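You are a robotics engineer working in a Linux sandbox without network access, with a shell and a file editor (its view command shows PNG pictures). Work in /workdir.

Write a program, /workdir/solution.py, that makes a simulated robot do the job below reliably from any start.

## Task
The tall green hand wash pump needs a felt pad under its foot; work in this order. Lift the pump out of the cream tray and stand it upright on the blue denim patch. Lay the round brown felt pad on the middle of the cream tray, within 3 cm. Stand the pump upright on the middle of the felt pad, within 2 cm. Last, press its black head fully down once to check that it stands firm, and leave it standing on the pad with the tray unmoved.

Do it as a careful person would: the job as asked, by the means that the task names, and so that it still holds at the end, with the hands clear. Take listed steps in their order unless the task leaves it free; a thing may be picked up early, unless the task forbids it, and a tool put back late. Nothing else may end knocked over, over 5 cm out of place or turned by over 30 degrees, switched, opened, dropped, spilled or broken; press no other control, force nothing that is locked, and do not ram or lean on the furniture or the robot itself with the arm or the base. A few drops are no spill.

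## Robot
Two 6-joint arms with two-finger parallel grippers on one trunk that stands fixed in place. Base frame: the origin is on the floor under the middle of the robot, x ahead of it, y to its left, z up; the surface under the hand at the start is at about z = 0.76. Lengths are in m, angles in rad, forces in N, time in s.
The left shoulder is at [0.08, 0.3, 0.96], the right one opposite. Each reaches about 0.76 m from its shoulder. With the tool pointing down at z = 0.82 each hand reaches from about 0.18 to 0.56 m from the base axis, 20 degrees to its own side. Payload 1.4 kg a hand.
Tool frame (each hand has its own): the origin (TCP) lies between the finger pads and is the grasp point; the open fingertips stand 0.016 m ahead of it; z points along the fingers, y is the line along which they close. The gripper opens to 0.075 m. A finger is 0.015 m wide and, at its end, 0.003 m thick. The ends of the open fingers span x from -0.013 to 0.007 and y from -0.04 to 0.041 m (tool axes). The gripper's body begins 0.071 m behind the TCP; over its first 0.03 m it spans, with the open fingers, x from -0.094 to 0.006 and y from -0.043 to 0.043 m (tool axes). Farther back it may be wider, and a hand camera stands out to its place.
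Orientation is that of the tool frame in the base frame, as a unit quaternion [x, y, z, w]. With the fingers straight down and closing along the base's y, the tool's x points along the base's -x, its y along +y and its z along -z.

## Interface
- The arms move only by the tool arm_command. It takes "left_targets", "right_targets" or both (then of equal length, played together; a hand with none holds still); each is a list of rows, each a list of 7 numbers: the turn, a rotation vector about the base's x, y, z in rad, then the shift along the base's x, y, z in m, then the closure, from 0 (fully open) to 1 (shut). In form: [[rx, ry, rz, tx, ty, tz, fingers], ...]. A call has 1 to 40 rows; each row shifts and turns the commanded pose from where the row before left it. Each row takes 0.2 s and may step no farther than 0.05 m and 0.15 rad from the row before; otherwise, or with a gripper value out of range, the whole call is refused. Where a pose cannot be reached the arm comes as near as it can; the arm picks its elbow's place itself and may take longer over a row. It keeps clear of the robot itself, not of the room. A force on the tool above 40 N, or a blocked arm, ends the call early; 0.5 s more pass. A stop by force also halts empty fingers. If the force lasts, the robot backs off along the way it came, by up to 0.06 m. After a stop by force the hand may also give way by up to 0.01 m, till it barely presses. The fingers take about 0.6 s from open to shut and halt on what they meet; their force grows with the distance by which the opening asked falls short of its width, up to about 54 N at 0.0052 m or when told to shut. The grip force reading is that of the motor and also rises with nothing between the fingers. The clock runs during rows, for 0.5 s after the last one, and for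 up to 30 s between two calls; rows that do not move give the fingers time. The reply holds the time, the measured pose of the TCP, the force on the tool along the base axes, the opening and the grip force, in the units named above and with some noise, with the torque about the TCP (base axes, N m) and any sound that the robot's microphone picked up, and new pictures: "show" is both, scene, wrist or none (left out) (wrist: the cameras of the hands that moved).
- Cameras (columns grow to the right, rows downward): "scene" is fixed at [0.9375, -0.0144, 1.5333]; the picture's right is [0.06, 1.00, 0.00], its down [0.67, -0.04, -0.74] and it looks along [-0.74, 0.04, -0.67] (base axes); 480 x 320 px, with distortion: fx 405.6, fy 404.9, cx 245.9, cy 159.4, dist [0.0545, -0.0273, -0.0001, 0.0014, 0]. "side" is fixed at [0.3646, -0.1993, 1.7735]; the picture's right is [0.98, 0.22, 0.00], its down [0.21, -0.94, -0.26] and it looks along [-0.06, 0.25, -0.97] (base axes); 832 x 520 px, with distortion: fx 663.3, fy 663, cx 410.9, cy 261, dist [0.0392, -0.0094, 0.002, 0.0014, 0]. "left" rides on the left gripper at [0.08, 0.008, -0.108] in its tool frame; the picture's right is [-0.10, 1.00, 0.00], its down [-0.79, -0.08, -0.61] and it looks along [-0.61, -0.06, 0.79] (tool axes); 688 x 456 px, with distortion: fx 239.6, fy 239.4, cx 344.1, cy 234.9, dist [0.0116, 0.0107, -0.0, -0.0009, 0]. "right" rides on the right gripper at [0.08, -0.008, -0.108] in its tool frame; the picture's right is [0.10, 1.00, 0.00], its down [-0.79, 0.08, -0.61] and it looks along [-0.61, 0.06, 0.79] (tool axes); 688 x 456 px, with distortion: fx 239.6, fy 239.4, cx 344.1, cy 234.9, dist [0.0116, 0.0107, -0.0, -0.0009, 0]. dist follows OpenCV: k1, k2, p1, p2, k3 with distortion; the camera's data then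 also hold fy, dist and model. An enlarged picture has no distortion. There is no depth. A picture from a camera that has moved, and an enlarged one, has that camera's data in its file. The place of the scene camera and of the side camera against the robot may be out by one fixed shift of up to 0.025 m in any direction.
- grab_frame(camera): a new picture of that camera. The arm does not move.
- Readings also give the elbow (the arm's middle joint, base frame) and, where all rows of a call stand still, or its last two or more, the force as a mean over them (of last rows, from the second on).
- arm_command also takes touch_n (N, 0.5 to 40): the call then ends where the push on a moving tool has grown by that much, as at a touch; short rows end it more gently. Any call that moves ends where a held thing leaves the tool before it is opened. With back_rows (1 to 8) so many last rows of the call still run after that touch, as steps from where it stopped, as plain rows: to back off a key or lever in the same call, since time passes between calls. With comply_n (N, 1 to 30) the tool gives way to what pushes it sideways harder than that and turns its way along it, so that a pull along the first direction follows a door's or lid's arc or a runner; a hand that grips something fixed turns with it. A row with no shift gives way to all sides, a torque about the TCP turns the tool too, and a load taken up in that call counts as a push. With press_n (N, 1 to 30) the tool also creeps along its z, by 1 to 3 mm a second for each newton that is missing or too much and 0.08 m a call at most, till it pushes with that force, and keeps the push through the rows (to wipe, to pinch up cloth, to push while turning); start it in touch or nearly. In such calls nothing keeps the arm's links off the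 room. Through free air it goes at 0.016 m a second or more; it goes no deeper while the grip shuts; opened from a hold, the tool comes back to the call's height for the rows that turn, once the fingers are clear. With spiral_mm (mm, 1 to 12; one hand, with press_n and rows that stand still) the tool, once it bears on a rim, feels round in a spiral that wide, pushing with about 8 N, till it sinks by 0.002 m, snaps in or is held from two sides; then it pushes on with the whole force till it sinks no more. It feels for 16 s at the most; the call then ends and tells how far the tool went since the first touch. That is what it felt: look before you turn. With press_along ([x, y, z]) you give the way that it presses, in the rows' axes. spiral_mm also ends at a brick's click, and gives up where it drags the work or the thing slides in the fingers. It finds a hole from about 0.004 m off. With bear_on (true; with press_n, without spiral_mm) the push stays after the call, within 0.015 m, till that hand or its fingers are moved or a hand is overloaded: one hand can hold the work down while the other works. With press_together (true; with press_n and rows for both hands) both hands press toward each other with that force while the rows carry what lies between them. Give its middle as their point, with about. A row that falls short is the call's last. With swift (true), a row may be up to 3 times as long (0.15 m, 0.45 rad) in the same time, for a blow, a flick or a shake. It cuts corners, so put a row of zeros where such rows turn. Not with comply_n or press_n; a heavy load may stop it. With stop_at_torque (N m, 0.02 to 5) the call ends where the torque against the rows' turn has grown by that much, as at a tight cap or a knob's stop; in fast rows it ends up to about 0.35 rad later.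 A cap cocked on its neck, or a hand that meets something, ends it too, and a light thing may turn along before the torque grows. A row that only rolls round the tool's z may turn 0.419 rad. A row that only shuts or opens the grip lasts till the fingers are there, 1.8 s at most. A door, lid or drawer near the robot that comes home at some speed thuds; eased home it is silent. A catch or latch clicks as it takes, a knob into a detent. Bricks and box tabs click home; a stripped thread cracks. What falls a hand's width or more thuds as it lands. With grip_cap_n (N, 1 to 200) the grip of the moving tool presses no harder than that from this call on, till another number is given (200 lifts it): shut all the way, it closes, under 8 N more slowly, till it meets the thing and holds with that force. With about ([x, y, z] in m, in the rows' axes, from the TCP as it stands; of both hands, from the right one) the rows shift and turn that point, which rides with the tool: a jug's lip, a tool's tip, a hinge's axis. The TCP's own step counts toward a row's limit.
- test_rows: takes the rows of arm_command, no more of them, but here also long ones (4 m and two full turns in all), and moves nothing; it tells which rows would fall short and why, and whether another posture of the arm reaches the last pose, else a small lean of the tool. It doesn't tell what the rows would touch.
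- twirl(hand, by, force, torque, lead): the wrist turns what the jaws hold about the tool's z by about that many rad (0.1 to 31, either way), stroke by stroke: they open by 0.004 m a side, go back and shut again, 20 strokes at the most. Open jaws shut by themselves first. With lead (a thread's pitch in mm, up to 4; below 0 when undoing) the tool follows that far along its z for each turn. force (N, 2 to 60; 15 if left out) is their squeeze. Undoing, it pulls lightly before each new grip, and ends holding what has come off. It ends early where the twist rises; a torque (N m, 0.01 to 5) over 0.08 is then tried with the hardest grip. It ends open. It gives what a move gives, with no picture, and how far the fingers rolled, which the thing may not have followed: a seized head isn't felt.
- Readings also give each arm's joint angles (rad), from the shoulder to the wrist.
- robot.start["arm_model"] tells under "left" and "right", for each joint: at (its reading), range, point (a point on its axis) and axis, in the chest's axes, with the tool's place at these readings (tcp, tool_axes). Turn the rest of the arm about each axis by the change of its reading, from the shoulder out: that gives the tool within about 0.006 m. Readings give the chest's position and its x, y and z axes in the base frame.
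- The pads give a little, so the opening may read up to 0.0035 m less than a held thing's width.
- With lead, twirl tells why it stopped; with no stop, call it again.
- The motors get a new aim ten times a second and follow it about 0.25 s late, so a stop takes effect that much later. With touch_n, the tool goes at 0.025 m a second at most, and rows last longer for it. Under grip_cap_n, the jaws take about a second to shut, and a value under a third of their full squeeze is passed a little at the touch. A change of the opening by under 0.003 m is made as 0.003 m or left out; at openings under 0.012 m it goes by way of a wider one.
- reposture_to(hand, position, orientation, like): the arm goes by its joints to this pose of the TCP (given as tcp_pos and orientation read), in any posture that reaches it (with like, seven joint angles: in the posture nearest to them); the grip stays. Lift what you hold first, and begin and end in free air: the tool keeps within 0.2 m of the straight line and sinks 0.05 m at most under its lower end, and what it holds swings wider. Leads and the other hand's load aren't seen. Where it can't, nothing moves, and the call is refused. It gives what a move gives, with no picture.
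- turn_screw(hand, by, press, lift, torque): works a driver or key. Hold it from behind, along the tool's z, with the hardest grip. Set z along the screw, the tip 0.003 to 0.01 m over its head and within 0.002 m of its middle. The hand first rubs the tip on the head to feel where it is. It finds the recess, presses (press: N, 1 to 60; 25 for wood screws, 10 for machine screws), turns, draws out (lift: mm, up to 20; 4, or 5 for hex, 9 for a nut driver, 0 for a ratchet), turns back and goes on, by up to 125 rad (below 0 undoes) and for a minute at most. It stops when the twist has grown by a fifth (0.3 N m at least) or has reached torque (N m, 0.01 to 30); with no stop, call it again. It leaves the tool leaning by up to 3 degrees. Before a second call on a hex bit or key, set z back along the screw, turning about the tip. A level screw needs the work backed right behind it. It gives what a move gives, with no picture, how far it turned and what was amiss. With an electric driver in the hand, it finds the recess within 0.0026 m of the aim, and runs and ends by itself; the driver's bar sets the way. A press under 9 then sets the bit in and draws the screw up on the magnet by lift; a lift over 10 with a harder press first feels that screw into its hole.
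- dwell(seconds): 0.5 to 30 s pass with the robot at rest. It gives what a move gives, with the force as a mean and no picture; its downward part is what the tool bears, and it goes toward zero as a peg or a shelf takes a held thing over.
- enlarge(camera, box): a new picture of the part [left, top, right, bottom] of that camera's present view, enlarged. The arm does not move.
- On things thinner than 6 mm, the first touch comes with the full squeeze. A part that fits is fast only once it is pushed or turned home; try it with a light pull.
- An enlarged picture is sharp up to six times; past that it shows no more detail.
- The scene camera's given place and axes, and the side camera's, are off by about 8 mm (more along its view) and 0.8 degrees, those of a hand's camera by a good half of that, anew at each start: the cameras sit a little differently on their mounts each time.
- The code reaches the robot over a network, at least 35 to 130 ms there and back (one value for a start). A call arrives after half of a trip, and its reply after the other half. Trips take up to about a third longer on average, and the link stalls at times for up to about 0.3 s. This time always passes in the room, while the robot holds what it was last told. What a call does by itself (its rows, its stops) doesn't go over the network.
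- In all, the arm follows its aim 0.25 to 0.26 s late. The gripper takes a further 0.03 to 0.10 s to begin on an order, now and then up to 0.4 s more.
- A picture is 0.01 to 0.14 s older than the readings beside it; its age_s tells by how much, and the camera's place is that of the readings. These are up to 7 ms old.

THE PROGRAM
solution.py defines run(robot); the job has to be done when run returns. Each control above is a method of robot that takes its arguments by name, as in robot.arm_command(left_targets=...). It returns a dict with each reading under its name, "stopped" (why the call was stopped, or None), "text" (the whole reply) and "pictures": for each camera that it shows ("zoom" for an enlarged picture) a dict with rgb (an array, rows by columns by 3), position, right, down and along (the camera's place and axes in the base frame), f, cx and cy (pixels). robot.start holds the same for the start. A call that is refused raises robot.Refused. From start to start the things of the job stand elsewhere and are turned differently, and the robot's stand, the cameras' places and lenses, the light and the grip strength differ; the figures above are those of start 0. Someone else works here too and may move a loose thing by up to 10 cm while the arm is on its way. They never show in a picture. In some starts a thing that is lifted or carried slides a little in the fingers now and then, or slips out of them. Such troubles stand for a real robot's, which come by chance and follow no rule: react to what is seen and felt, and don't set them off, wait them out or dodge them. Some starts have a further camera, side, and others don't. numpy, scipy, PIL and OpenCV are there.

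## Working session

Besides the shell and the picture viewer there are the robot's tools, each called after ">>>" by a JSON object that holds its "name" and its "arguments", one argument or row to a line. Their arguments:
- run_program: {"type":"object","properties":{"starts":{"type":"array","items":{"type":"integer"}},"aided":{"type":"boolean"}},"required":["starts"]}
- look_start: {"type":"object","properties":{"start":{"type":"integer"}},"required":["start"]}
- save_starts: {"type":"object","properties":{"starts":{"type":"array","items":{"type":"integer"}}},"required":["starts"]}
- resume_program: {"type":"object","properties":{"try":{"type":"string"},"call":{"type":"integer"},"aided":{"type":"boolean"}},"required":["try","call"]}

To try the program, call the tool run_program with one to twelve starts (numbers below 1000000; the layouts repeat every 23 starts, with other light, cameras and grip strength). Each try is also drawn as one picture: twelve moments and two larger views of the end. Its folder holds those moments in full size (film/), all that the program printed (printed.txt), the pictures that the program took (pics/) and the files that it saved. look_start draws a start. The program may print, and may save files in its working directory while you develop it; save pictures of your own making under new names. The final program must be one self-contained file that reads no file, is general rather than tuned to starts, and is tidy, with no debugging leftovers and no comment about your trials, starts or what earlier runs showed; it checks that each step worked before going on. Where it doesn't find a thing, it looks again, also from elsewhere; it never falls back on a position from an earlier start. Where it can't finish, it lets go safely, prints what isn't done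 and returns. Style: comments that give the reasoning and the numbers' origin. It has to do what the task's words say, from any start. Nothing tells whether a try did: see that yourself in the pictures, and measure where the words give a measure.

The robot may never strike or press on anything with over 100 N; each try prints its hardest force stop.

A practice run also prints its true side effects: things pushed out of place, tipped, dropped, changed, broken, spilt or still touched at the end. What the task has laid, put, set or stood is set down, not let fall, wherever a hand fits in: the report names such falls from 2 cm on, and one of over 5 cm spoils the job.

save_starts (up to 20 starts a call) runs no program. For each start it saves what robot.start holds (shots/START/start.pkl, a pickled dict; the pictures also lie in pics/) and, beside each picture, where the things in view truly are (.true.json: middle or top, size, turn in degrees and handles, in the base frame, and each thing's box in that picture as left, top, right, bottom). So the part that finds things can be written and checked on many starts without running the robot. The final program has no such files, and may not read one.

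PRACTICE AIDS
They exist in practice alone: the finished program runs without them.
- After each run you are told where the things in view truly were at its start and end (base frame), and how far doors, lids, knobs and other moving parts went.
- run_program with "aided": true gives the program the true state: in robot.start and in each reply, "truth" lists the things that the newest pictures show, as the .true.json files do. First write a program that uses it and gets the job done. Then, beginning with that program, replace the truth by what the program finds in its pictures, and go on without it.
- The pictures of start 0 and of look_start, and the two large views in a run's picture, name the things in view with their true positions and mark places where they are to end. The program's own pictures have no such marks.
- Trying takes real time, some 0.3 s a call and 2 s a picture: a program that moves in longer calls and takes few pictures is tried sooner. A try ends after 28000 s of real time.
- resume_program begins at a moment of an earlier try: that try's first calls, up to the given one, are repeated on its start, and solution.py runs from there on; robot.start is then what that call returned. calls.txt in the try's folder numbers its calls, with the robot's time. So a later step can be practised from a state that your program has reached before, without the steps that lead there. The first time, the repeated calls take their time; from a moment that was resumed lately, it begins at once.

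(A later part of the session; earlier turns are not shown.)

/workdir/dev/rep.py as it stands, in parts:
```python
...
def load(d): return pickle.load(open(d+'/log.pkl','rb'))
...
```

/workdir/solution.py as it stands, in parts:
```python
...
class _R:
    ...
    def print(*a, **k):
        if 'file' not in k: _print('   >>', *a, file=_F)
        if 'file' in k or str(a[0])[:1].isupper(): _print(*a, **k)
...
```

```bash
cd /workdir && n=$(grep -n "isn't standing upright" runs/032_start20/trace.txt | head -1 | cut -d: -f1); echo $n; m=$(grep -n "== pump_to_pad" runs/032_start20/trace.txt | head -1 | cut -d: -f1); echo $m; sed -n "${m},$((n+2))p" runs/032_start20/trace.txt | cut -c1-190 | tail -120
```

```text
396
285
== pump_to_pad
== grasp_pump
== find
== look_around
163 PIC right foot [ 482. -214.  764.] tilt [0. 0.]/0 pad [485  55 766] tray [485  48] denim [ 482 -218] 
     locate Pump 0.97/74 [ 463.  -215.   763.9] tilt [-0.  0.] moved [ 0.3  0.6 -0.1] dtcp [0.3 0.1 0.4] [ 0. -0.  0.]
164 r mv [-0.8  2.   3.6] at [ 356.2 -237.3  900.6] err [0.8 0.4 1.8] [-0.  -0.4  0.1] F [ 1.1 -0.6 -3.6] w 74.7
165 PIC right foot [ 482. -214.  764.] tilt [0. 0.]/0 pad [485  55 766] tray [485  48] denim [ 482 -218] 
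     locate Pump 0.99/75 [ 463.  -213.8  763.9] tilt [-0.  0.] moved [-0.   1.2  0.1] dtcp [ 0.  -0.1 -0.1] [ 0.   0.1 -0. ]
166 r mv [ 53.   12.1 -31.6] at [ 411.8 -223.6  873. ] err [2.7 1.7 4.1] [ 0.4 -1.   0.4] F [-3.2 -1.   0.8] w 74.7
167 PIC right foot [ 482. -214.  764.] tilt [0. 0.]/0 pad [485  55 766] tray [485  48] denim [ 482 -218] 
     locate Pump 0.89/68 [ 463.6 -212.8  763.9] tilt [-0.  0.] moved [ 0.7  1.  -0. ] dtcp [0.  0.4 1. ] [ 0.2 -0.1 -0. ]
168 r mv [51.7 10.4 -5.1] at [ 460.  -213.6  865.4] err [-3.6 -0.8 -3.5] [-0.2  0.5 -0.2] F [-4.2 -1.7  1.5] w 74.7
169 r mv [3.6 0.8 3.5] at [ 461.6 -213.8  866.2] err [-2.  -1.  -2.7] [-0.2  0.7 -0.1] F [-4.  -0.3  0.5] w 74.7
170 r mv [2.  1.  2.7] at [ 464.7 -212.8  870.1] err [1.1 0.  1.2] [ 0.2 -0.2 -0.1] F [-4.2 -0.6  1. ] w 74.7
171 PIC right foot [ 482. -214.  764.] tilt [0. 0.]/0 pad [485  55 766] tray [485  48] denim [ 482 -218] 
     locate Pump 0.89/57 [ 462.3 -213.1  763.9] tilt [-0.   0.1] moved [-1.3 -0.3  0. ] dtcp [-0.1  0.5  0.1] [ 0.2 -0.   0. ]
172 r mv [-2.3 -0.8 -1.3] at [ 462.4 -213.4  868.4] err [ 0.  -0.3 -0.5] [-0.2  0.1 -0. ] F [ 2.7  0.6 -2.4] w 74.7
173 r grip 1.00 w 45.9 37.2 at [ 462.3 -213.8  868.2]
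174 PIC right foot [ 482.  -213.2  764. ] tilt [ 0. -1.]/0 pad [485  55 766] tray [485  48] denim [ 482 -218] 
   >> collar_shift -2.000000000000009
== carry
175 r mv [-0.   0.  48.1] at [ 465.8 -213.9  918.3] err [ 3.6 -0.2  2.1] [-0.  -0.6 -0. ] F [ 0.4  0.4 -5.9] w 45.9
176 r mv [-3.6  0.2 -2.1] at [ 463.3 -211.8  918.1] err [1.1 1.9 1.9] [ 0.  -0.3  0.2] F [ 7.   2.1 -3.4] w 45.9
177 PIC right foot [ 482.  -213.2  813. ] tilt [ 0. -1.]/1 pad [485  55 766] tray [485  48] denim [ 482 -218] 
   >> collar_shift -1.5000000000000082
== carry
178 r mv [  4.8 203.5   1. ] at [465.1  -9.5 918.4] err [-1.6  0.8  2.1] [ 0.3 -0.1 -0.3] F [-2.7 -3.4 -2.8] w 45.9
179 PIC right foot [485.   -8.5 815. ] tilt [ 0. -1.]/1 pad [485  55 766] tray [485  48] denim [ 482 -218] 
   >> collar_shift -2.5000000000000093
== pad_near_middle
== watch_tray
== look_around
180 PIC left foot [485.   -7.5 815. ] tilt [ 0. -1.]/1 pad [485  55 766] tray [485  48] denim [ 482 -218] 
     locate Pad 1.00/32 [502.   61.3 763.8] tilt [ 0. -0.] moved [ 0.5 -0.4 -0.1] dtcp [ 0.1 -0.   0.2] [-0. -0.  0.]
     locate Tray 0.83/80 [501.9  53.9 760. ] tilt [-0. -0.] moved [-0.7  0.1  0. ] dtcp [-0.2  0.1  0.2] [0. 0. 0.]
== carry
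181 r mv [ 0.5 67.1 -1.1] at [466.2  57.3 917.7] err [ 0.6 -0.3  0.4] [ 0.1 -0.1  0.3] F [-2.7 -4.3 -2.9] w 45.9
182 PIC right foot [484.2  57.8 813. ] tilt [ 1. -1.]/1 pad [485  55 766] tray [485  48] denim [ 482 -218] 
   >> collar_shift -1.5000000000000082
== set_down
183 r mv [ -0.6   0.3 -26.4] at [465.2  58.  891.8] err [-0.4  0.3  0.5] [-0.2  0.1  0.1] F [0.9 0.9 0.3] w 45.9
184 PIC right foot [484.2  57.8 787. ] tilt [ 1. -1.]/1 pad [485  55 766] tray [485  48] denim [ 482 -218] 
   >> collar_shift -1.0000000000000078
185 r mv [  0.4  -0.3 -12.5] at [465.5  57.9 880. ] err [-0.1  0.3  0.7] [ 0.2  0.1 -0.2] F [1.2 0.7 0.2] w 45.9
186 r mv [ 0.  0. -2.] at [465.6  58.1 878. ] err [0.2 0.2 0. ] [-0.1  0.  -0.1] F [-0.4  0.1 -0.5] w 45.9
187 r mv [ 0.  0. -2.] at [465.5  58.3 876.2] err [-0.2  0.2  0.2] [ 0.2 -0.1  0.1] F [ 0.8 -0.2 -0.7] w 45.9
188 r mv [ 0.  0. -2.] at [465.4  58.2 874.7] err [-0.  -0.1  0.5] [ 0. -0. -0.] F [ 0.4  0.5 -0.3] w 45.9
189 r mv [ 0.  0. -2.] at [465.3  58.2 872.7] err [-0.1 -0.   0. ] [ 0. -0.  0.] F [ 0.1  0.2 -0.4] w 45.9
190 r mv [ 0.  0. -2.] at [465.6  58.4 872.5] err [0.2 0.2 1.8] [ 0.1 -0.2 -0.1] F [-0.4 -0.1  0.2] w 45.9
191 r mv [0. 0. 0.] at [465.7  58.7 872.2] err [ 0.1  0.3 -0.3] [ 0.1 -0.1  0.1] F [-1.8 -2.6  0.7] w 45.9
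192 r mv [0. 0. 0.] at [465.9  58.6 871.8] err [ 0.3 -0.1 -0.4] [ 0.1 -0.1  0. ] F [-1.2 -1.2  0.3] w 45.9
193 r mv [0. 0. 0.] at [465.6  59.1 871.3] err [-0.4  0.5 -0.5] [0.1 0.1 0.1] F [-0.3 -1.4  1.5] w 45.9
194 r mv [0. 0. 0.] at [464.9  58.9 870.5] err [-0.6 -0.1 -0.8] [-0.1  0.1 -0. ] F [-1.  -1.3  3.5] w 45.9
== watch_tray
195 PIC left foot [486.   60.5 767. ] tilt [ 0. -1.]/1 pad [486  56 765] tray [485  48] denim [ 482 -218] 
     locate HeldPump 1.00/44 [503.7  65.2 767.9] tilt [-0.3 -0.4] moved [ 2.6  1.2 -0.1] dtcp [ 0. -0.  0.] [-0. -0.  0.]
   >> spy [503.7  65.2 767.9]
196 r mv [0. 0. 0.] at [466.1  58.7 872.2] err [ 1.2 -0.2  1.6] [ 0.2 -0.3 -0.1] F [-3.7 -3.1 -1. ] w 45.9
197 r mv [0.  0.  6.4] at [466.7  59.1 873.6] err [ 0.7  0.4 -4.9] [-0.2  0.2  0. ] F [-1.3 -0.1 -3.9] w 45.9
198 r mv [0.  0.  4.9] at [466.1  58.2 874. ] err [-0.6 -0.9 -4.5] [-0.5  0.4 -0.1] F [ 0.   0.6 -5.8] w 45.9
199 r mv [0.  0.  4.5] at [465.   57.7 877.3] err [-1.1 -0.5 -1.2] [-0.1  0.2  0.1] F [-0.1 -0.5 -5.4] w 45.9
200 r mv [0.  0.  1.2] at [465.2  57.8 878.2] err [ 0.2  0.2 -0.3] [-0.   0.1  0. ] F [ 1.1 -0.2 -4.8] w 45.9
201 r mv [0. 0. 1.] at [465.2  57.9 880.8] err [-0.   0.1  1.5] [ 0.1 -0.1  0. ] F [ 0.3 -0.6 -5.9] w 45.9
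== carry
202 r mv [-0.5 -0.2 36.5] at [464.1  57.7 916.8] err [-0.6 -0.  -0.5] [-0.2  0.2  0.2] F [ 1.2  0.3 -5.4] w 45.9
203 PIC right foot [482.2  57.8 811. ] tilt [ 1. -1.]/1 pad [486  56 766] tray [485  48] denim [ 482 -218] 
   >> collar_shift -1.5000000000000082
== carry
204 r mv [ -0.6 -69.    1. ] at [463.  -12.3 918.8] err [-0.4 -1.   1. ] [-0.1  0.   0.2] F [ 3.3  3.7 -4. ] w 45.9
205 PIC right foot [480.2  -9.2 814. ] tilt [ 1. -1.]/1 pad [486  56 766] tray [485  48] denim [ 482 -218] 
   >> collar_shift -0.5000000000000073
== pad_near_middle
== watch_tray
== look_around
206 PIC left foot [480.2  -9.2 814. ] tilt [ 1. -1.]/1 pad [486  56 766] tray [485  48] denim [ 482 -218] 
     locate Pad 1.00/32 [502.9  63.2 763.7] tilt [ 0. -0.] moved [ 1.5  1.6 -0.1] dtcp [ 0.  -0.   0.2] [-0. -0. -0.]
     locate Tray 0.83/79 [502.6  54.8 760. ] tilt [-0. -0.] moved [ 0.7  0.9 -0. ] dtcp [-0.1  0.1  0.3] [ 0. -0.  0.]
== carry
207 r mv [ 1.5 70.6 -1. ] at [465.6  59.4 923.4] err [1.2 1.1 5.6] [ 0.5 -0.8 -0.2] F [-5.  -4.7 -2.7] w 45.9
208 r mv [-1.2 -1.1 -5.6] at [466.5  57.5 919.2] err [ 2.  -0.9  1.4] [ 0.1 -0.3 -0.3] F [-3.7 -2.  -1.9] w 45.9
209 PIC right foot [484.   59.8 814. ] tilt [ 0. -1.]/1 pad [486  56 766] tray [485  48] denim [ 482 -218] 
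   >> collar_shift -0.5000000000000073
== set_down
210 r mv [ -2.    0.9 -27.4] at [463.4  59.6 891.8] err [-1.   1.2 -0. ] [-0.4  0.5 -0. ] F [ 1.   0.6 -0.3] w 45.9
211 PIC right foot [481.5  58.  787. ] tilt [1. 0.]/1 pad [486  56 766] tray [485  48] denim [ 482 -218] 
   >> collar_shift -1.0000000000000078
212 r mv [  1.   -1.2 -11.5] at [463.7  58.1 878.4] err [-0.7 -0.3 -1.9] [ 0.3 -0.   0.1] F [-0.1 -0.1  0. ] w 45.9
213 r mv [ 0.  0. -2.] at [463.9  58.3 877.5] err [0.2 0.2 1.1] [ 0.1 -0.1  0. ] F [ 0.  -0.1  0.4] w 45.9
214 r mv [0. 0. 0.] at [463.7  58.  876.3] err [-0.2 -0.2 -1.2] [-0.1  0.1  0.1] F [-1.1 -0.3 -0.5] w 45.9
215 r mv [ 0.1  0.  -2. ] at [463.4  57.4 874.8] err [-0.3 -0.7  0.5] [0.2 0.3 0. ] F [-0.5 -0.6  0.1] w 45.9
216 r mv [ 0.  0. -2.] at [463.7  57.9 872.4] err [ 0.3  0.5 -0.4] [-0. -0. -0.] F [0.6 0.4 0.2] w 45.9
217 r mv [ 0.  0. -2.] at [464.   58.1 872.5] err [0.3 0.2 2. ] [ 0.2 -0.3  0.1] F [ 0.5  0.  -0.8] w 45.9
218 r mv [0. 0. 0.] at [464.1  57.9 872. ] err [ 0.1 -0.1 -0.5] [0. 0. 0.] F [0.1 0.1 1.5] w 45.9
219 r mv [0. 0. 0.] at [464.4  57.8 871.5] err [ 0.3 -0.2 -0.5] [ 0.  0. -0.] F [-2.5 -1.3  1.1] w 45.9
220 r mv [0. 0. 0.] at [464.2  57.8 871.1] err [-0.1 -0.  -0.4] [0.1 0.1 0.1] F [0.2 0.1 2.1] w 45.9
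221 r mv [0. 0. 0.] at [463.4  58.4 870.6] err [-0.9  0.7 -0.5] [-0.1  0.1 -0. ] F [-1.9 -1.7  1. ] w 45.9
== watch_tray
222 PIC left foot [482.2  60.5 767. ] tilt [ 1. -1.]/1 pad [487  57 765] tray [485  48] denim [ 482 -218] 
     locate HeldPump 1.00/44 [500.4  67.1 767.9] tilt [-0.2 -0.3] moved [-0.9  2.1 -0.1] dtcp [ 0. -0.  0.] [-0. -0.  0.]
   >> spy [500.4  67.1 767.9]
== let_go
223 r grip 0.32 w 51.1 0.1 at [462.9  58.  870.1]
224 r grip 0.32 w 51.1 0.0 at [462.7  57.7 867.7]
225 r grip 0.25 w 55.9 0.0 at [461.7  56.4 866.3]
226 r grip 0.00 w 75.1 0.1 at [461.6  56.3 866.1]
227 r mv [-41.1 -36.5   5. ] at [418.1  19.2 863.6] err [-2.3 -0.6 -7.5] [-0.7  1.   0.1] F [ 3.7  1.6 -1.6] w 75.1
   !! heard thud, thud
228 r mv [-38.8 -35.9  32.5] at [379.4 -15.4 898.6] err [0.1 1.3 2.5] [-0.2 -0.6  0.2] F [ 4.3  3.9 -2.4] w 75.1
229 PIC left foot [-147.2  332.4   23. ] tilt [54. 18.]/90 pad [484  58 766] tray [481  49] denim [ 482 -218] 
     locate Pump NOT FOUND moved [0. 0. 0.] dtcp [0. 0. 0.] [0. 0. 0.]
   >> Setback: the pump isn't standing upright on the pad.
== free_hands
== free_left
```

View /workdir/runs/032_start20/film.png

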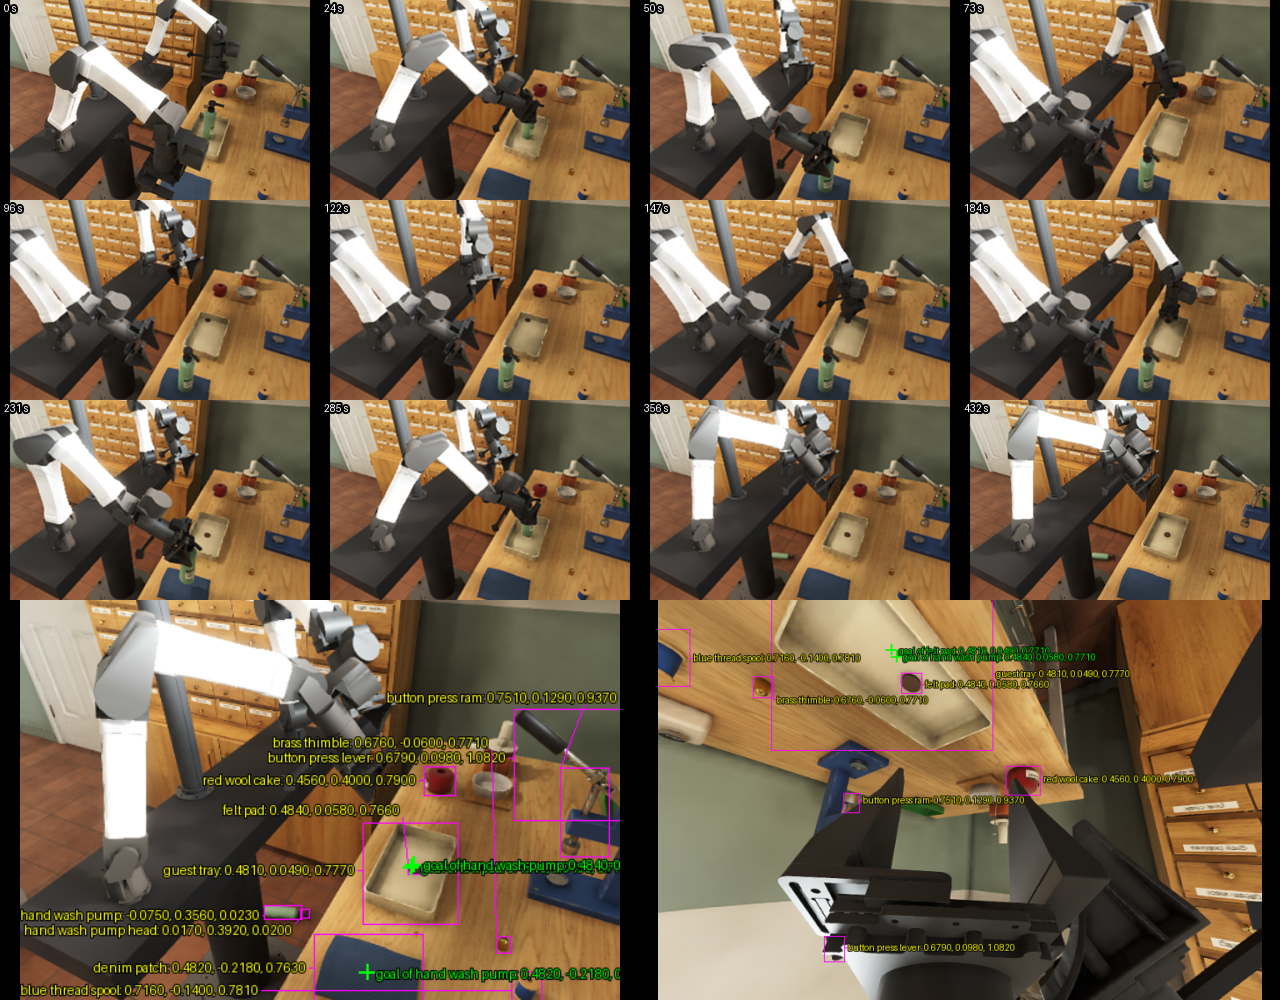

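```bash
cd /workdir && ls runs/032_start20 | grep -v '^v' ; sed -n 219,232p runs/032_start20/calls.txt | cut -c1-400; cat dev/hook.py
```

```text
calls.txt
film
film.png
log.pkl
pics
printed.txt
solution.py
trace.txt
219 278.1 s arm_command
220 279.2 s arm_command
221 280.2 s arm_command
222 280.3 s grab_frame
223 281.4 s arm_command
224 282.4 s arm_command
225 283.6 s arm_command
226 284.8 s arm_command
227 286.9 s arm_command
228 288.3 s arm_command
229 288.4 s grab_frame
230 289.5 s arm_command
231 290.5 s arm_command
232 290.6 s grab_frame


# ======== development hooks ========
import pickle as _pk, traceback as _tb, sys as _sys, os as _os
np.set_printoptions(precision=1, suppress=True, linewidth=220)
_L = []; _F = None; _N = [0]; _TR = {}
def _w(*a): print(*a, file=_F); _F.flush()
def _truth(t):
    s = ''
    if 'pump' in t:
        ax = np.array(t['head']['axis']) if 'head' in t else np.array([0, 0, -1.])
        s += 'foot %s tilt %s/%d ' % ((np.array(t['pump']['centre']) + 0.076 * ax) * 1000, (-ax[:2] * 57.3).round() + 0, t['pump']['tilt'])
    if 'head' in t and t['head']['now']: s += 'head %s ' % t['head']['now']
    for n in ('pad', 'tray', 'denim'):
        if n in t: s += '%s %s ' % (n, (np.array(t[n]['centre'])[:3 if n == 'pad' else 2] * 1000).round().astype(int))
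    return s
class _R:
    def __init__(s, r): s.r = r; s.start = r.start; s.Refused = r.Refused; s.n = 0; s.last = r.start; s.tr(r.start)
    def tr(s, r):
        for t in r.get('truth') or []: _TR[t['name']] = t
    def __getattr__(s, name):
        def f(**k):
            r = getattr(s.r, name)(**k); s.n += 1; _N[0] = s.n; s.tr(r)
            if 'time' in r: s.last = r
            if r.get('stopped'): _w('   !! STOPPED', r['stopped'])
            for key in r:
                if 'sound' in key or 'short' in key or 'hear' in key or 'reach' in key: _w('   !!', key, r[key])
            if name == 'grab_frame':
                tt = [(n, _TR[m]) for n, m in (('pump', 'hand wash pump'), ('pad', 'felt pad'), ('head', 'hand wash pump head'), ('tray', 'guest tray'), ('denim', 'denim patch')) if any(t['name'] == m for t in r.get('truth') or [])]
                _w(s.n, 'PIC', k['camera'], _truth(dict(tt)))
            _L.append((name, k, {a: b for a, b in r.items() if a != 'pictures'}))
            return r
        return f
def _draw(view, things, sc=2):
    im = np.clip(view.rgb - 12, 0, 255).astype(np.uint8)[..., ::-1].copy()
    im = cv2.resize(im, None, fx=sc, fy=sc, interpolation=cv2.INTER_CUBIC)
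    T = lambda a: tuple(np.clip((a + .5) * sc - .5, -99, 9999).round().astype(int).tolist())
    for t in things:
        _, px, n, cues = t.outline(view); o, w = view.edges(px, n, cues, 2); sh = t.visible(view, px)
        for a, oo, ww, s in zip(px, o, w, sh):
            if s: cv2.circle(im, T(a), 1, (255, 0, 0) if ww > 0 and abs(oo) < 1.2 else (0, 0, 255), -1)
    return im
_move = Arm.move
def _move2(s, pos, axes, *a, **k):
    p0 = s.pos; r = _move(s, pos, axes, *a, **k); p, R = s.pose; l = s.robot.last
    _w(_N[0], s.side[0], 'mv', ((pos - p0) * 1000), 'at', p * 1000, 'err', (p - pos) * 1000, np.degrees(turn_between(axes, R)), 'F', np.array(l[s.side + '_contact_force']), 'w %.1f' % (s.width * 1000))
    return r
Arm.move = _move2
_send = Arm.send
def _send2(s, steps, *a, **k):
    r = _send(s, steps, *a, **k)
    if not np.any(steps): _w(_N[0], s.side[0], 'grip', '%.2f' % s.closure, 'w %.1f' % (s.width * 1000), s.robot.last[s.side + '_grip_force'], 'at', s.pos * 1000)
    return r
Arm.send = _send2
_V = []
_vinit = View.__init__
def _vinit2(s, arm, pic):
    _vinit(s, arm, pic); s.n = _N[0]; s.things = {}; s.tcp0, s.tool0 = s.tcp, s.tool
    s.rec = dict(n=s.n, side=arm.side, pic={**pic, 'rgb': cv2.imencode('.png', np.asarray(pic['rgb']))[1]}, arm={k: copy.deepcopy(v) for k, v in vars(arm).items() if k not in ('robot', 'chain')}, truth=copy.deepcopy(_TR), calls=[])
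    _flush(); _V.append(s); _RECS.append(s.rec)
_RECS = []
def _flush():
    while len(_V) > 0:
        v = _V.pop(0); im = _draw(v, list(v.things.values())); cv2.putText(im, '%d %s' % (v.n, v.arm.side), (310, 24), 0, .8, (0, 255, 255), 2)
        cv2.imwrite('v%03d%s.jpg' % (v.n, v.arm.side[0]), im)
View.__init__ = _vinit2
def _desc(t): return '%s %.2f/%d %s tilt %s' % (type(t).__name__, t.support, t.points, t.pos * 1000, np.degrees(t.axes[:2, 2]))
_depth = [0]
_locate = locate
def locate(view, thing, *a, **k):
    view.rec['calls'].append(('locate', type(thing).__name__, dict(vars(thing)), [x for x in a[:2]], view.offset))
    _depth[0] += 1; p0 = thing.pos.copy()
    try: r = _locate(view, thing, *a, **k)
    finally: _depth[0] -= 1
    if r:
        for t in [thing] + list(a[2] if len(a) > 2 else []): view.things[type(t).__name__] = copy.copy(t)
    _w('     locate', _desc(thing) if r else type(thing).__name__ + ' NOT FOUND', 'moved', (thing.pos - p0) * 1000, 'dtcp', (view.tcp - view.tcp0) * 1000, np.degrees(turn_between(view.tool0, view.tool)))
    return r
_fit = fit
def fit(view, things, *a, **k):
    p0 = things[0].pos.copy()
    if not _depth[0]: view.rec['calls'].append(('fit', type(things[0]).__name__, dict(vars(things[0])), [], view.offset))
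    r = _fit(view, things, *a, **k)
    if not _depth[0]:
        for t in things: view.things[type(t).__name__] = copy.copy(t); _w('     fit', _desc(t), 'moved', (t.pos - p0) * 1000)
    return r
for _n, _f in list(vars(Job).items()):
    if callable(_f) and not _n.startswith('_') and _n not in ('look', 'holding_pose', 'spy', 'see_in_hand', 'facing', 'holds_pump', 'held_pump', 'tip_pose', 'holds_pad', 'tip_depth', 'attempt', 'pump_has_stayed', 'watch') and not isinstance(_f, staticmethod):
        def _mk(n, f):
            def g(*a, **k):
                if n not in getattr(Job, 'QUIET', ()): _w('==', n)
                return f(*a, **k)
            g.__name__ = n
            return g
        setattr(Job, _n, _mk(_n, _f))
def _tell(cls, name, scale=1000):
    f = getattr(cls, name) if cls else globals()[name]
    def g(*a, **k):
        r = f(*a, **k); _w('   >>', name, None if r is None else np.array(r) * scale); return r
    if cls: setattr(cls, name, g)
    else: globals()[name] = g
_tell(Job, 'tip_depth'); _tell(Job, 'spy'); _tell(Pump, 'collar_shift'); _tell(None, 'find_denim'); _tell(Job, 'roomiest', 57.3)
_print = print
_run = run
def run(robot):
    global _F, print
    _F = open('trace.txt', 'w')
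    def print(*a, **k):
        if 'file' not in k: _print('   >>', *a, file=_F)
        if 'file' in k or str(a[0])[:1].isupper(): _print(*a, **k)
    r = _R(robot)
    try: _run(r)
    except Exception: _print(_tb.format_exc()[-900:]); _w(_tb.format_exc())
    finally:
        _flush(); _pk.dump(dict(log=_L, views=_RECS, start={k: v for k, v in robot.start.items() if k != 'pictures'}), open('log.pkl', 'wb'))
        _print('calls', r.n, 'pics', len(_RECS), 'time', r.last['time'])
```

```bash
cd /workdir && python3 - <<'P'
import pickle, numpy as np
L=pickle.load(open('runs/032_start20/log.pkl','rb'))['log']
for i in range(221,229):
    n,k,r=L[i]
    print(i+1,n,{a:(np.round(np.sum(b,0),4).tolist(),len(b)) if 'targets' in a else b for a,b in k.items()})
    if 'right_tcp_pos' in r: print('   ',r['time'],r['right_tcp_pos'],r['right_contact_force'],r['right_torque'],r['right_joint angles'])
    for t in r.get('truth') or []:
        if 'pump' in t['name'] or 'pad' in t['name']: print('      ',{a:b for a,b in t.items() if a in('name','centre','tilt','axis','turn')})
pickle.dump([(n,k) for n,k,r in L[222:228]],open('/tmp/calls.pkl','wb'))
calls=[k for n,k,r in L[222:228]]
src='''
import numpy as np
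CALLS=%r
def tr(robot,tag):
    r=robot.grab_frame(camera="left")
    T={t["name"]:t for t in r["truth"]}
    s=tag+" t=%%.1f "%%r["time"] if "time" in r else tag
    if "hand wash pump" in T:
        ax=np.array(T["hand wash pump head"]["axis"]) if "hand wash pump head" in T else np.array([0,0,-1.])
        s+=" foot %%s tilt %%s"%%(((np.array(T["hand wash pump"]["centre"])+0.076*ax)*1000).round(1),(-ax[:2]*57.3).round(1))
    if "felt pad" in T: s+=" pad %%s"%%T["felt pad"]["centre"]
    print(s)
def run(robot):
    tr(robot,"start")
    for i,k in enumerate(CALLS):
        r=robot.arm_command(**k); tr(robot,"c%%d %%s %%s"%%(i,r["right_tcp_pos"],r["right_width"]))
        if i==3:
            for j in range(3): robot.dwell(seconds=0.5); tr(robot,"dwell")
'''%calls
open('solution.py','w').write(src)
P
```

```text
222 grab_frame {'camera': 'left'}
       {'name': 'hand wash pump', 'centre': [0.483, 0.059, 0.843], 'tilt': 1}
       {'name': 'felt pad', 'centre': [0.487, 0.057, 0.765], 'tilt': 1}
       {'name': 'hand wash pump head', 'centre': [0.49, 0.057, 0.943], 'axis': [-0.01, 0.02, -1.0]}
223 arm_command {'right_targets': ([0.0, 0.0, 0.0, 0.0, 0.0, 0.0, 0.64], 2)}
    281.4 [0.4737, 0.0695, 0.8922] [-1.0, -1.6, 2.1] [0.07, -0.07, 0.02] [0.721, 0.538, 0.0, 1.936, -0.475, 1.55, 0.017]
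       {'name': 'hand wash pump', 'centre': [0.482, 0.061, 0.844], 'tilt': 0}
       {'name': 'felt pad', 'centre': [0.487, 0.057, 0.766], 'tilt': 0}
       {'name': 'hand wash pump head', 'centre': [0.488, 0.062, 0.943], 'axis': [0.0, -0.01, -1.0]}
224 arm_command {'right_targets': ([0.0, 0.0, 0.0, 0.0, 0.0, 0.0, 0.64], 2)}
    282.4 [0.4736, 0.0693, 0.8898] [0.0, 0.0, 1.3] [0.02, -0.04, 0.01] [0.723, 0.541, 0.0, 1.936, -0.475, 1.555, 0.019]
       {'name': 'hand wash pump', 'centre': [0.482, 0.061, 0.844], 'tilt': 0}
       {'name': 'felt pad', 'centre': [0.487, 0.057, 0.766], 'tilt': 0}
       {'name': 'hand wash pump head', 'centre': [0.489, 0.061, 0.943], 'axis': [0.0, 0.0, -1.0]}
225 arm_command {'right_targets': ([0.0, 0.0, 0.0, 0.0, 0.0, 0.0, 0.5067], 2)}
    283.6 [0.4727, 0.0681, 0.8883] [-1.2, -1.5, 1.3] [0.09, -0.02, -0.02] [0.723, 0.541, 0.0, 1.936, -0.466, 1.553, 0.017]
       {'name': 'hand wash pump', 'centre': [0.481, 0.062, 0.844], 'tilt': 1}
       {'name': 'felt pad', 'centre': [0.487, 0.057, 0.766], 'tilt': 0}
       {'name': 'hand wash pump head', 'centre': [0.487, 0.063, 0.943], 'axis': [0.01, -0.01, -1.0]}
226 arm_command {'right_targets': ([0.0, 0.0, 0.0, 0.0, 0.0, 0.0, 0.0], 2)}
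    284.8 [0.4726, 0.068, 0.8881] [-0.4, 0.5, 0.9] [0.0, 0.01, 0.0] [0.723, 0.541, 0.0, 1.936, -0.466, 1.553, 0.021]
       {'name': 'hand wash pump', 'centre': [0.475, 0.065, 0.844], 'tilt': 6}
       {'name': 'felt pad', 'centre': [0.487, 0.057, 0.767], 'tilt': 4}
       {'name': 'hand wash pump head', 'centre': [0.474, 0.071, 0.943], 'axis': [0.08, -0.05, -1.0]}
227 arm_command {'right_targets': ([0.0008, -0.0347, -0.0001, -0.0415, -0.0348, 0.0119, 0.0], 7)}
    286.9 [0.4294, 0.0312, 0.885] [3.7, 1.6, -1.6] [0.0, 0.06, -0.01] [0.73, 0.382, 0.0, 2.203, -0.565, 1.567, 0.014]
       {'name': 'hand wash pump', 'centre': [0.227, 0.169, 0.593], 'tilt': 145}
       {'name': 'felt pad', 'centre': [0.484, 0.058, 0.766], 'tilt': 0}
       {'name': 'hand wash pump head', 'centre': [0.189, 0.135, 0.508], 'axis': [0.41, 0.39, 0.82]}
228 arm_command {'right_targets': ([0.0041, -0.0081, -0.0022, -0.0405, -0.0377, 0.0299, 0.0], 4)}
    288.3 [0.3901, -0.0039, 0.9203] [4.3, 3.9, -2.4] [0.03, -0.04, -0.05] [0.731, 0.115, 0.0, 2.402, -0.524, 1.573, 0.003]
       {'name': 'hand wash pump', 'centre': [-0.075, 0.356, 0.023], 'tilt': 90}
       {'name': 'felt pad', 'centre': [0.484, 0.058, 0.766], 'tilt': 0}
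       {'name': 'hand wash pump head', 'centre': [0.017, 0.392, 0.02], 'axis': [-0.95, -0.31, 0.0]}
229 grab_frame {'camera': 'left'}
       {'name': 'hand wash pump', 'centre': [-0.075, 0.356, 0.023], 'tilt': 90}
       {'name': 'felt pad', 'centre': [0.484, 0.058, 0.766], 'tilt': 0}
       {'name': 'hand wash pump head', 'centre': [0.017, 0.392, 0.02], 'axis': [-0.95, -0.31, 0.0]}
```

>>> {"name": "resume_program", "arguments": {
  "try": "032_start20",
  "call": 222,
  "aided": true
}}

```text
start 20: the program ran to its end; ended at 293 s after 19 calls; force stops 0; side effects: none; picture: runs/033_start20/film.png
truly, at the start (base frame, m): hand wash pump middle [0.485, 0.05, 0.84], turned 90.0 degrees; denim patch middle [0.482, -0.218, 0.763], its own corners [[0.569, -0.27, 0.763], [0.555, -0.153, 0.765], [0.398, -0.168, 0.763], [0.412, -0.285, 0.763]], 100% lying open; felt pad middle [0.422, 0.261, 0.762], turned -99.0 degrees; guest tray middle [0.485, 0.05, 0.777], turned 90.0 degrees; hand wash pump head middle [0.492, 0.05, 0.939], slid to -0.0 (shut 0.0, open 0.013); red wool cake middle [0.456, 0.4, 0.79], turned -90.0 degrees; sewing machine sew key middle [0.636, -0.398, 0.925], slid to -0.0 (shut 0.0, open 0.002); sewing machine foot lifter middle [0.676, -0.353, 0.943], turned to 40.0 degrees (shut 0.0, open 40.0); wool winder crank middle [0.529, 0.56, 0.829], turned to 0.0 degrees (shut 0.0, open 180.0); wool winder spindle middle [0.586, 0.56, 0.873], turned to 0.0 degrees (shut 0.0, open 90.0); white bobbin middle [0.736, -0.22, 0.766], turned 90.0 degrees; blue thread spool middle [0.716, -0.14, 0.781], turned 90.0 degrees; sewing machine middle [0.676, -0.53, 0.899], turned -90.0 degrees; brass thimble middle [0.676, -0.06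, 0.771], turned 90.0 degrees; button press lever middle [0.679, 0.098, 1.082], turned to 0.0 degrees (shut 0.0, open 66.0); button press ram middle [0.751, 0.129, 0.937], slid to 0.0 (shut 0.0, open 0.076)
truly, at the end (base frame, m): hand wash pump middle [0.482, 0.061, 0.844], turned 91.0 degrees; denim patch middle [0.482, -0.218, 0.763], its own corners [[0.569, -0.27, 0.763], [0.555, -0.153, 0.765], [0.398, -0.168, 0.763], [0.412, -0.285, 0.763]], 100% lying open; felt pad middle [0.487, 0.057, 0.766], turned -55.0 degrees; guest tray middle [0.485, 0.048, 0.777], turned 90.0 degrees; hand wash pump head middle [0.489, 0.061, 0.943], slid to -0.0 (shut 0.0, open 0.013); brass thimble middle [0.676, -0.06, 0.771], turned 90.0 degrees; red wool cake middle [0.456, 0.4, 0.79], turned -90.0 degrees; button press lever middle [0.679, 0.098, 1.082], turned to 0.0 degrees (shut 0.0, open 66.0); blue thread spool middle [0.716, -0.14, 0.781], turned 90.0 degrees; button press ram middle [0.751, 0.129, 0.937], slid to 0.0 (shut 0.0, open 0.076); white bobbin middle [0.736, -0.22, 0.766], turned 90.0 degrees; sewing machine foot lifter middle [0.676, -0.353, 0.943], turned to 40.0 degrees (shut 0.0, open 40.0)
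truly, parts that move: hand wash pump head slides from 0 (shut) to 13 (open) mm: -0 at the start, -0 to -0 on the way, -0 at the end; sewing machine sew key slides from 0 (shut) to 2 (open) mm: -0 at the start, -0 to -0 on the way, -0 at the end; sewing machine foot lifter turns from 0 (shut) to 40 (open) degrees: 40 at the start, 40 to 40 on the way, 40 at the end; wool winder crank turns from 0 (shut) to 180 (open) degrees: 0 at the start, 0 to 0 on the way, 0 at the end; wool winder spindle turns from 0 (shut) to 90 (open) degrees: 0 at the start, 0 to 0 on the way, 0 at the end; button press lever turns from 0 (shut) to 66 (open) degrees: 0 at the start, 0 to 0 on the way, 0 at the end; button press ram slides from 0 (shut) to 76 (open) mm: 0 at the start, 0 to 0 on the way, 0 at the end; sewing machine switch turns from -7 (shut) to 7 (open) degrees: -7 at the start, -7 to -7 on the way, -7 at the end
start foot [482.2  60.5 767. ] tilt [ 0.6 -1.1] pad [0.487, 0.057, 0.765]
c0 [0.4735, 0.0695, 0.8919] 0.0511 foot [482.  61. 768.] tilt [-0. -0.] pad [0.487, 0.057, 0.766]
c1 [0.4735, 0.0692, 0.8897] 0.0511 foot [482.  61. 768.] tilt [-0. -0.] pad [0.487, 0.057, 0.766]
c2 [0.4726, 0.0684, 0.8883] 0.0559 foot [482.  61. 768.] tilt [-0. -0.] pad [0.487, 0.057, 0.766]
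c3 [0.4726, 0.0683, 0.8881] 0.0751 foot [482.  61. 768.] tilt [-0. -0.] pad [0.487, 0.057, 0.766]
dwell foot [482.  61. 768.] tilt [-0. -0.] pad [0.487, 0.057, 0.766]
dwell foot [482.  61. 768.] tilt [-0. -0.] pad [0.487, 0.057, 0.766]
dwell foot [482.  61. 768.] tilt [-0. -0.] pad [0.487, 0.057, 0.766]
c4 [0.4298, 0.0317, 0.8849] 0.0751 foot [482.  61. 768.] tilt [-0. -0.] pad [0.487, 0.057, 0.766]
c5 [0.3909, -0.0037, 0.9208] 0.0751 foot [482.  61. 768.] tilt [-0. -0.] pad [0.487, 0.057, 0.766]
```

```bash
cd /workdir && cat > dev/offs.py <<'P'
import pickle, numpy as np, glob, sys
rows=[]
for d in sorted(glob.glob('runs/*/log.pkl')):
    if len(sys.argv)>1 and not any(d.split('/')[1].startswith(a) for a in sys.argv[1:]): continue
    try: L=pickle.load(open(d,'rb'))
    except Exception as e: continue
    L=L['log'] if isinstance(L,dict) else L
    T={}; state=None; held=False
    for i,e in enumerate(L):
        if len(e)!=3: break
        n,k,r=e
        for t in r.get('truth') or []: T[t['name']]=t
        if 'right_width' not in r or 'hand wash pump' not in T or 'felt pad' not in T: continue
        h=abs(r['right_width']-0.046)<0.003
        p=np.array(T['hand wash pump']['centre']);q=np.array(T['felt pad']['centre'])
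        if held and not h and np.linalg.norm((p-q)[:2])<0.03 and p[2]<0.85:
            tl=[]
            for n2,k2,r2 in L[i:i+7]:
                for t in r2.get('truth') or []:
                    if t['name']=='hand wash pump': tl.append(t['tilt'])
            rows.append((np.linalg.norm((p-q)[:2])*1000,d.split('/')[1],((p-q)[:2]*1000).round().tolist(),T['felt pad'].get('turn_deg',T['felt pad'].get('turn')),tl))
        held=h
rows.sort(reverse=True)
print(len(rows), np.percentile([r[0] for r in rows],[25,50,75,90]))
for r in rows[:22]: print('%.1f'%r[0],*r[1:])
P
python3 dev/offs.py
```

```text
69 [2.23606798 3.16227766 4.47213595 5.65685425]
28.3 011_start17 [19.0, 21.0] None [18, 107, 107, 107, 107, 107, 107]
16.2 011_start8 [-15.0, -6.0] None [5, 32, 175, 171, 90, 90, 90]
10.4 019_start1001 [-10.0, -3.0] None [2, 1, 0, 0, 0, 0, 0]
7.1 011_start17 [5.0, 5.0] None [4, 1, 1, 1, 1, 1, 1]
6.7 017_start5 [-3.0, 6.0] None [0, 0, 0, 0, 0, 0, 0]
6.4 032_start20 [-5.0, 4.0] None [0, 0, 1, 6, 145, 90, 90]
5.7 017_start7 [-4.0, -4.0] None [1, 1, 1, 1, 1, 1, 1]
5.7 019_start1002 [-4.0, 4.0] None [1, 1, 1, 1, 1, 1, 1]
5.4 017_start9 [-5.0, 2.0] None [0, 0, 0, 0, 0, 0, 0]
5.0 032_start11 [-3.0, 4.0] None [1, 0, 1, 2, 0, 0, 0]
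5.0 028_start6 [-3.0, -4.0] None [0, 0, 0, 0, 0, 0, 0]
5.0 017_start4 [-3.0, 4.0] None [1, 1, 1, 1, 1, 1, 1]
5.0 016_start2 [-3.0, -4.0] None [0, 0, 0, 0, 0, 0, 0]
5.0 030_start20 [0.0, 5.0] None [1, 0, 0, 0, 0, 0, 0]
5.0 030_start0 [-4.0, 3.0] None [0, 0, 1, 1, 1, 1, 1]
5.0 023_start2014 [0.0, 5.0] None [1, 1, 1, 1, 1, 1, 1]
4.5 027_start17 [-4.0, 2.0] None [0, 0, 0, 0, 0, 0, 0]
4.5 022_start2010 [-4.0, 2.0] None [0, 0, 0, 0, 0, 0, 0]
4.5 031_start20 [-2.0, 4.0] None [0, 0, 0, 0, 0, 0, 0]
4.1 029_start1 [-4.0, 1.0] None [1, 0, 0, 0, 0, 0, 0]
4.1 028_start10 [-4.0, 1.0] None [0, 0, 0, 0, 0, 0, 0]
4.1 025_start3 [-1.0, 4.0] None [0, 0, 0, 0, 0, 0, 0]
```

```bash
cd /workdir && n=$(grep -n "can't see the pad" runs/032_start1/trace.txt | head -1 | cut -d: -f1); sed -n "$((n-62)),$((n+2))p" runs/032_start1/trace.txt | cut -c1-200 | grep -v "locate Tray"
```

```text
== watch_tray
96 l mv [-172.3   90.4  151.9] at [349.  143.2 973.8] err [ 1.5 -2.6  3.8] [-0.4 -0.6 -0.1] F [ 2.7 -1.4  1. ] w 26.5
== find
== look_around
97 PIC left foot [ 535.  -216.2  764. ] tilt [ 0. -1.]/0 pad [360 138 959] tray [540  51] denim [ 532 -218] 
== carry_pad
98 l mv [ 178.7  -88.4 -150.9] at [528.4  56.1 825.4] err [0.5 1.3 2.7] [-0.3 -0.7  0.4] F [-7.2  3.5  0.1] w 26.5
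== carry_pad
   !! STOPPED stopped in row 4 (left hand): the held thing left the tool; the commanded pose is now the measured one
   >> Setback: the left arm was stopped: stopped in row 4 (left hand): the held thing left the tool; the commanded pose is now the measured one.
== free_hands
== free_left
100 l mv [ 0.  0. 60.] at [527.2  54.4 854.1] err [ 0.7  0.4 -0.7] [ 0.1  0.5 -0.1] F [-1.3  0.4 -2.6] w 0.0
101 l grip 0.00 w 75.0 0.1 at [527.3  54.4 854.9]
== free_right
== lay_pad
== pick_pad
== find_pad
102 l mv [-102.1   54.2  115.1] at [426.6 108.3 972.8] err [ 1.4 -0.4  2.8] [ 0.2 -0.1  0.3] F [ 3.2 -1.5  0.7] w 75.0
== look_around
103 PIC left foot [ 535.  -216.2  764. ] tilt [ 0. -1.]/0 pad [495  72 766] tray [540  51] denim [ 532 -218] 
     locate Pad NOT FOUND moved [0. 0. 0.] dtcp [0. 0. 0.] [0. 0. 0.]
104 l mv [-45.   23.2  -3.4] at [382.  132.9 971.2] err [1.  1.  1.2] [-0.2 -0.3  0.3] F [ 1.9 -2.1  0.7] w 75.0
105 PIC left foot [ 535.  -216.2  764. ] tilt [ 0. -1.]/0 pad [495  72 766] tray [540  51] denim [ 532 -218] 
     locate Pad NOT FOUND moved [0. 0. 0.] dtcp [0. 0. 0.] [0. 0. 0.]
106 l mv [-47.8   4.   -1.1] at [333.4 137.3 971.4] err [-0.5  0.3  1.4] [-0.3 -0.1 -0. ] F [ 3.5 -1.   1.7] w 75.0
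107 PIC left foot [ 535.  -216.2  764. ] tilt [ 0. -1.]/0 pad [495  72 766] tray [540  51] denim [ 532 -218] 
     locate Pad NOT FOUND moved [0. 0. 0.] dtcp [0. 0. 0.] [0. 0. 0.]
108 l mv [-23.3 150.9  -1.3] at [308.7 286.6 968.7] err [-1.5 -1.5 -1.3] [ 0.2 -0.1 -0.5] F [ 1.6 -0.1  1. ] w 75.0
109 PIC left foot [ 535.  -216.2  764. ] tilt [ 0. -1.]/0 pad [495  72 766] tray [540  51] denim [ 532 -218] 
     locate Pad NOT FOUND moved [0. 0. 0.] dtcp [0. 0. 0.] [0. 0. 0.]
110 l mv [  29.2 -307.8    0.3] at [340.5 -20.4 971.4] err [1.8 1.1 1.4] [-0.3  0.1  0.7] F [-2.9  3.7 -1.7] w 75.0
111 PIC left foot [ 535.  -216.2  764. ] tilt [ 0. -1.]/0 pad [495  72 766] tray [540  51] denim [ 532 -218] 
     locate Pad NOT FOUND moved [0. 0. 0.] dtcp [0. 0. 0.] [0. 0. 0.]
112 l mv [106.  116.   -0.9] at [445.1  96.9 971.1] err [-0.9  0.2  1.1] [-0.   0.  -0.5] F [-7.   3.  -3.9] w 75.0
== find
== look_around
113 PIC left foot [ 535.  -216.2  764. ] tilt [ 0. -1.]/0 pad [495  72 766] tray [540  51] denim [ 532 -218] 
     locate Pad NOT FOUND moved [0. 0. 0.] dtcp [0. 0. 0.] [0. 0. 0.]
114 l mv [-64.2  35.3  -1.2] at [380.6 132.7 966.5] err [-0.3  0.8 -3.5] [0.3 0.2 0.1] F [ 3.6 -1.8  1.2] w 75.0
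115 PIC left foot [ 535.  -216.2  764. ] tilt [ 0. -1.]/0 pad [495  72 766] tray [540  51] denim [ 532 -218] 
     locate Pad NOT FOUND moved [0. 0. 0.] dtcp [0. 0. 0.] [0. 0. 0.]
116 l mv [-46.1   4.4   3.8] at [333.9 136.5 971.2] err [-0.1 -0.5  1.2] [ 0.  -0.3  0.4] F [ 2.9 -0.9  0.8] w 75.0
117 PIC left foot [ 535.  -216.2  764. ] tilt [ 0. -1.]/0 pad [495  72 766] tray [540  51] denim [ 532 -218] 
     locate Pad NOT FOUND moved [0. 0. 0.] dtcp [0. 0. 0.] [0. 0. 0.]
118 l mv [-23.9 151.7  -1.3] at [309.4 287.5 971.4] err [-0.8 -0.6  1.4] [-0.5  0.2 -0.5] F [ 3.1 -2.   2. ] w 75.0
119 PIC left foot [ 535.  -216.2  764. ] tilt [ 0. -1.]/0 pad [495  72 766] tray [540  51] denim [ 532 -218] 
     locate Pad NOT FOUND moved [0. 0. 0.] dtcp [0. 0. 0.] [0. 0. 0.]
120 l mv [  28.5 -308.6   -2.4] at [340.6 -21.3 969.8] err [ 1.9  0.2 -0.2] [-0.  -0.2  0.4] F [-5.9  5.7 -2.7] w 75.0
121 PIC left foot [ 535.  -216.2  764. ] tilt [ 0. -1.]/0 pad [495  72 766] tray [540  51] denim [ 532 -218] 
     locate Pad NOT FOUND moved [0. 0. 0.] dtcp [0. 0. 0.] [0. 0. 0.]
   >> Setback: can't see the pad and the tray.
== free_hands
== free_left
```

```bash
cd /workdir && python3 - <<'P'
import cv2,numpy as np
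ims=[cv2.resize(cv2.imread(f'runs/032_start1/v{n}l.jpg'),(688,456)) for n in (103,105,111,113)]
cv2.imwrite('/tmp/m.png',np.vstack([np.hstack(ims[:2]),np.hstack(ims[2:])]))
P
cat dev/rep.py; sed -n '/^8[0-9] /,/^96 /p' runs/032_start1/trace.txt | cut -c1-180 | tail -32
```

```text
"""offline replay helpers for runs with the hook's log.pkl"""
import pickle,sys,glob,os
for f in ('a_core','b_arm','c_vision'): exec(compile(open(f'/workdir/src/{f}.py').read(),f,'exec'),globals())
np.set_printoptions(precision=1,suppress=True,linewidth=200)
def load(d): return pickle.load(open(d+'/log.pkl','rb'))
def mkview(D,rec):
    a=Arm.__new__(Arm);vars(a).update(copy.deepcopy(rec['arm']));a.chain=Chain(D['start'],a.side)
    pic=dict(rec['pic']);pic['rgb']=cv2.imdecode(pic['rgb'],1);return View(a,pic)
def rec(D,n): return [r for r in D['views'] if r['n']==n][-1]
def draw(view, things, sc=2):
    im = np.clip(view.rgb - 12, 0, 255).astype(np.uint8)[..., ::-1].copy()
    im = cv2.resize(im, None, fx=sc, fy=sc, interpolation=cv2.INTER_CUBIC)
    T = lambda a: tuple(np.clip((a + .5) * sc - .5, -99, 9999).round().astype(int).tolist())
    for t in things:
        _, px, n, cues = t.outline(view); o, w = view.edges(px, n, cues, 2); sh = t.visible(view, px)
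        for a, oo, ww, s in zip(px, o, w, sh):
            if s: cv2.circle(im, T(a), 1, (255, 0, 0) if ww > 0 and abs(oo) < 1.2 else (0, 0, 255), -1)
    return im
def montage(ims,cols,name='/workdir/dev/m.png'):
    H=max(i.shape[0] for i in ims);W=max(i.shape[1] for i in ims);rows=(len(ims)+cols-1)//cols
    M=np.zeros((rows*H,cols*W,3),np.uint8)
    for k,i in enumerate(ims): M[k//cols*H:k//cols*H+i.shape[0],k%cols*W:k%cols*W+i.shape[1]]=i
    cv2.imwrite(name,M)
80 l mv [-6.8  1.8 -1.7] at [501.  140.3 796.9] err [-5.   2.7 -1.3] [0.1 1.  0.1] F [-0.4 -0.2 -1.7] w 44.9
81 PIC left foot [ 535.  -216.2  764. ] tilt [ 0. -1.]/0 pad [515 132 766] tray [535  50] denim [ 532 -218] 
     locate Pad 0.97/31 [506.3 136.7 764. ] tilt [0. 0.] moved [ 0.4 -1.6  0. ] dtcp [-0.4  0.1 -0.8] [0.2 0.1 0.1]
82 l mv [ 5.9 -4.4 -9.9] at [514.5 132.2 795.5] err [ 8.1 -3.8  9.2] [-0.6 -1.8 -0.2] F [-4.7  1.5  0.8] w 44.9
83 l mv [ 0.  0. -2.] at [512.7 133.  790.9] err [-1.8  0.8 -2.6] [ 0.2  0.4 -0.1] F [-0.5 -0.7  1.4] w 44.9
84 l mv [ 0.  0. -2.] at [511.5 133.3 788.4] err [-1.2  0.3 -0.4] [ 0.1  0.3 -0. ] F [-1.4  0.8  1.2] w 44.9
85 l mv [ 0.  0. -2.] at [511.6 133.  786.9] err [ 0.1 -0.3  0.5] [ 0. -0.  0.] F [0.3 0.9 1.3] w 44.9
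86 l mv [ 0.  0. -2.] at [511.7 133.  784.9] err [ 0.1 -0.  -0.1] [-0.  0. -0.] F [ 2.6 -0.9  2.5] w 44.9
87 l mv [ 0.  0. -2.] at [511.8 132.8 784.6] err [ 0.  -0.2  1.8] [ 0. -0.  0.] F [ 3.9 -0.8  4.1] w 44.9
88 l mv [0. 0. 0.] at [511.5 133.1 784.4] err [-0.2  0.3 -0.3] [ 0.1  0.1 -0. ] F [-4.6  2.2  3.4] w 44.9
89 l mv [0. 0. 0.] at [511.5 133.1 784.3] err [-0.1  0.  -0.1] [-0.1 -0.1  0. ] F [0.  1.6 4.7] w 44.9
90 l mv [0. 0. 0.] at [511.7 132.9 784.7] err [ 0.2 -0.2  0.5] [ 0.2 -0.1  0. ] F [ 3.7 -1.6  4.7] w 44.9
91 l grip 1.00 w 26.5 12.0 at [510.2 132.8 784.6]
== carry_pad
92 l mv [-3.7  3.2 38.6] at [505.7 137.3 812.9] err [ -0.7   1.4 -10.4] [0.2 0.8 0. ] F [-1.2 -0.8 -1. ] w 26.5
93 l mv [ 0.7 -1.4 10.4] at [507.5 135.  825.8] err [ 1.  -1.   2.5] [-0.  -0.4  0.3] F [ 4.8 -1.6 -0.7] w 26.5
== tray_leans
== carry_pad
94 l mv [ 12.7 -81.9  -3. ] at [518.5  54.8 822.7] err [-1.6  1.7 -0.1] [ 0.6  0.2 -0.1] F [ 3.1 -1.9 -1.3] w 26.5
95 PIC left foot [ 535.  -216.2  764. ] tilt [ 0. -1.]/0 pad [528  51 803] tray [540  51] denim [ 532 -218] 
     locate Tray 0.66/36 [542.5  96.5 760. ] tilt [-0. -0.] moved [18.8 45.3  0. ] dtcp [ 1.5 -0.2 -0.8] [ 0.2 -0.3  0.2]
== watch_tray
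96 l mv [-172.3   90.4  151.9] at [349.  143.2 973.8] err [ 1.5 -2.6  3.8] [-0.4 -0.6 -0.1] F [ 2.7 -1.4  1. ] w 26.5
```

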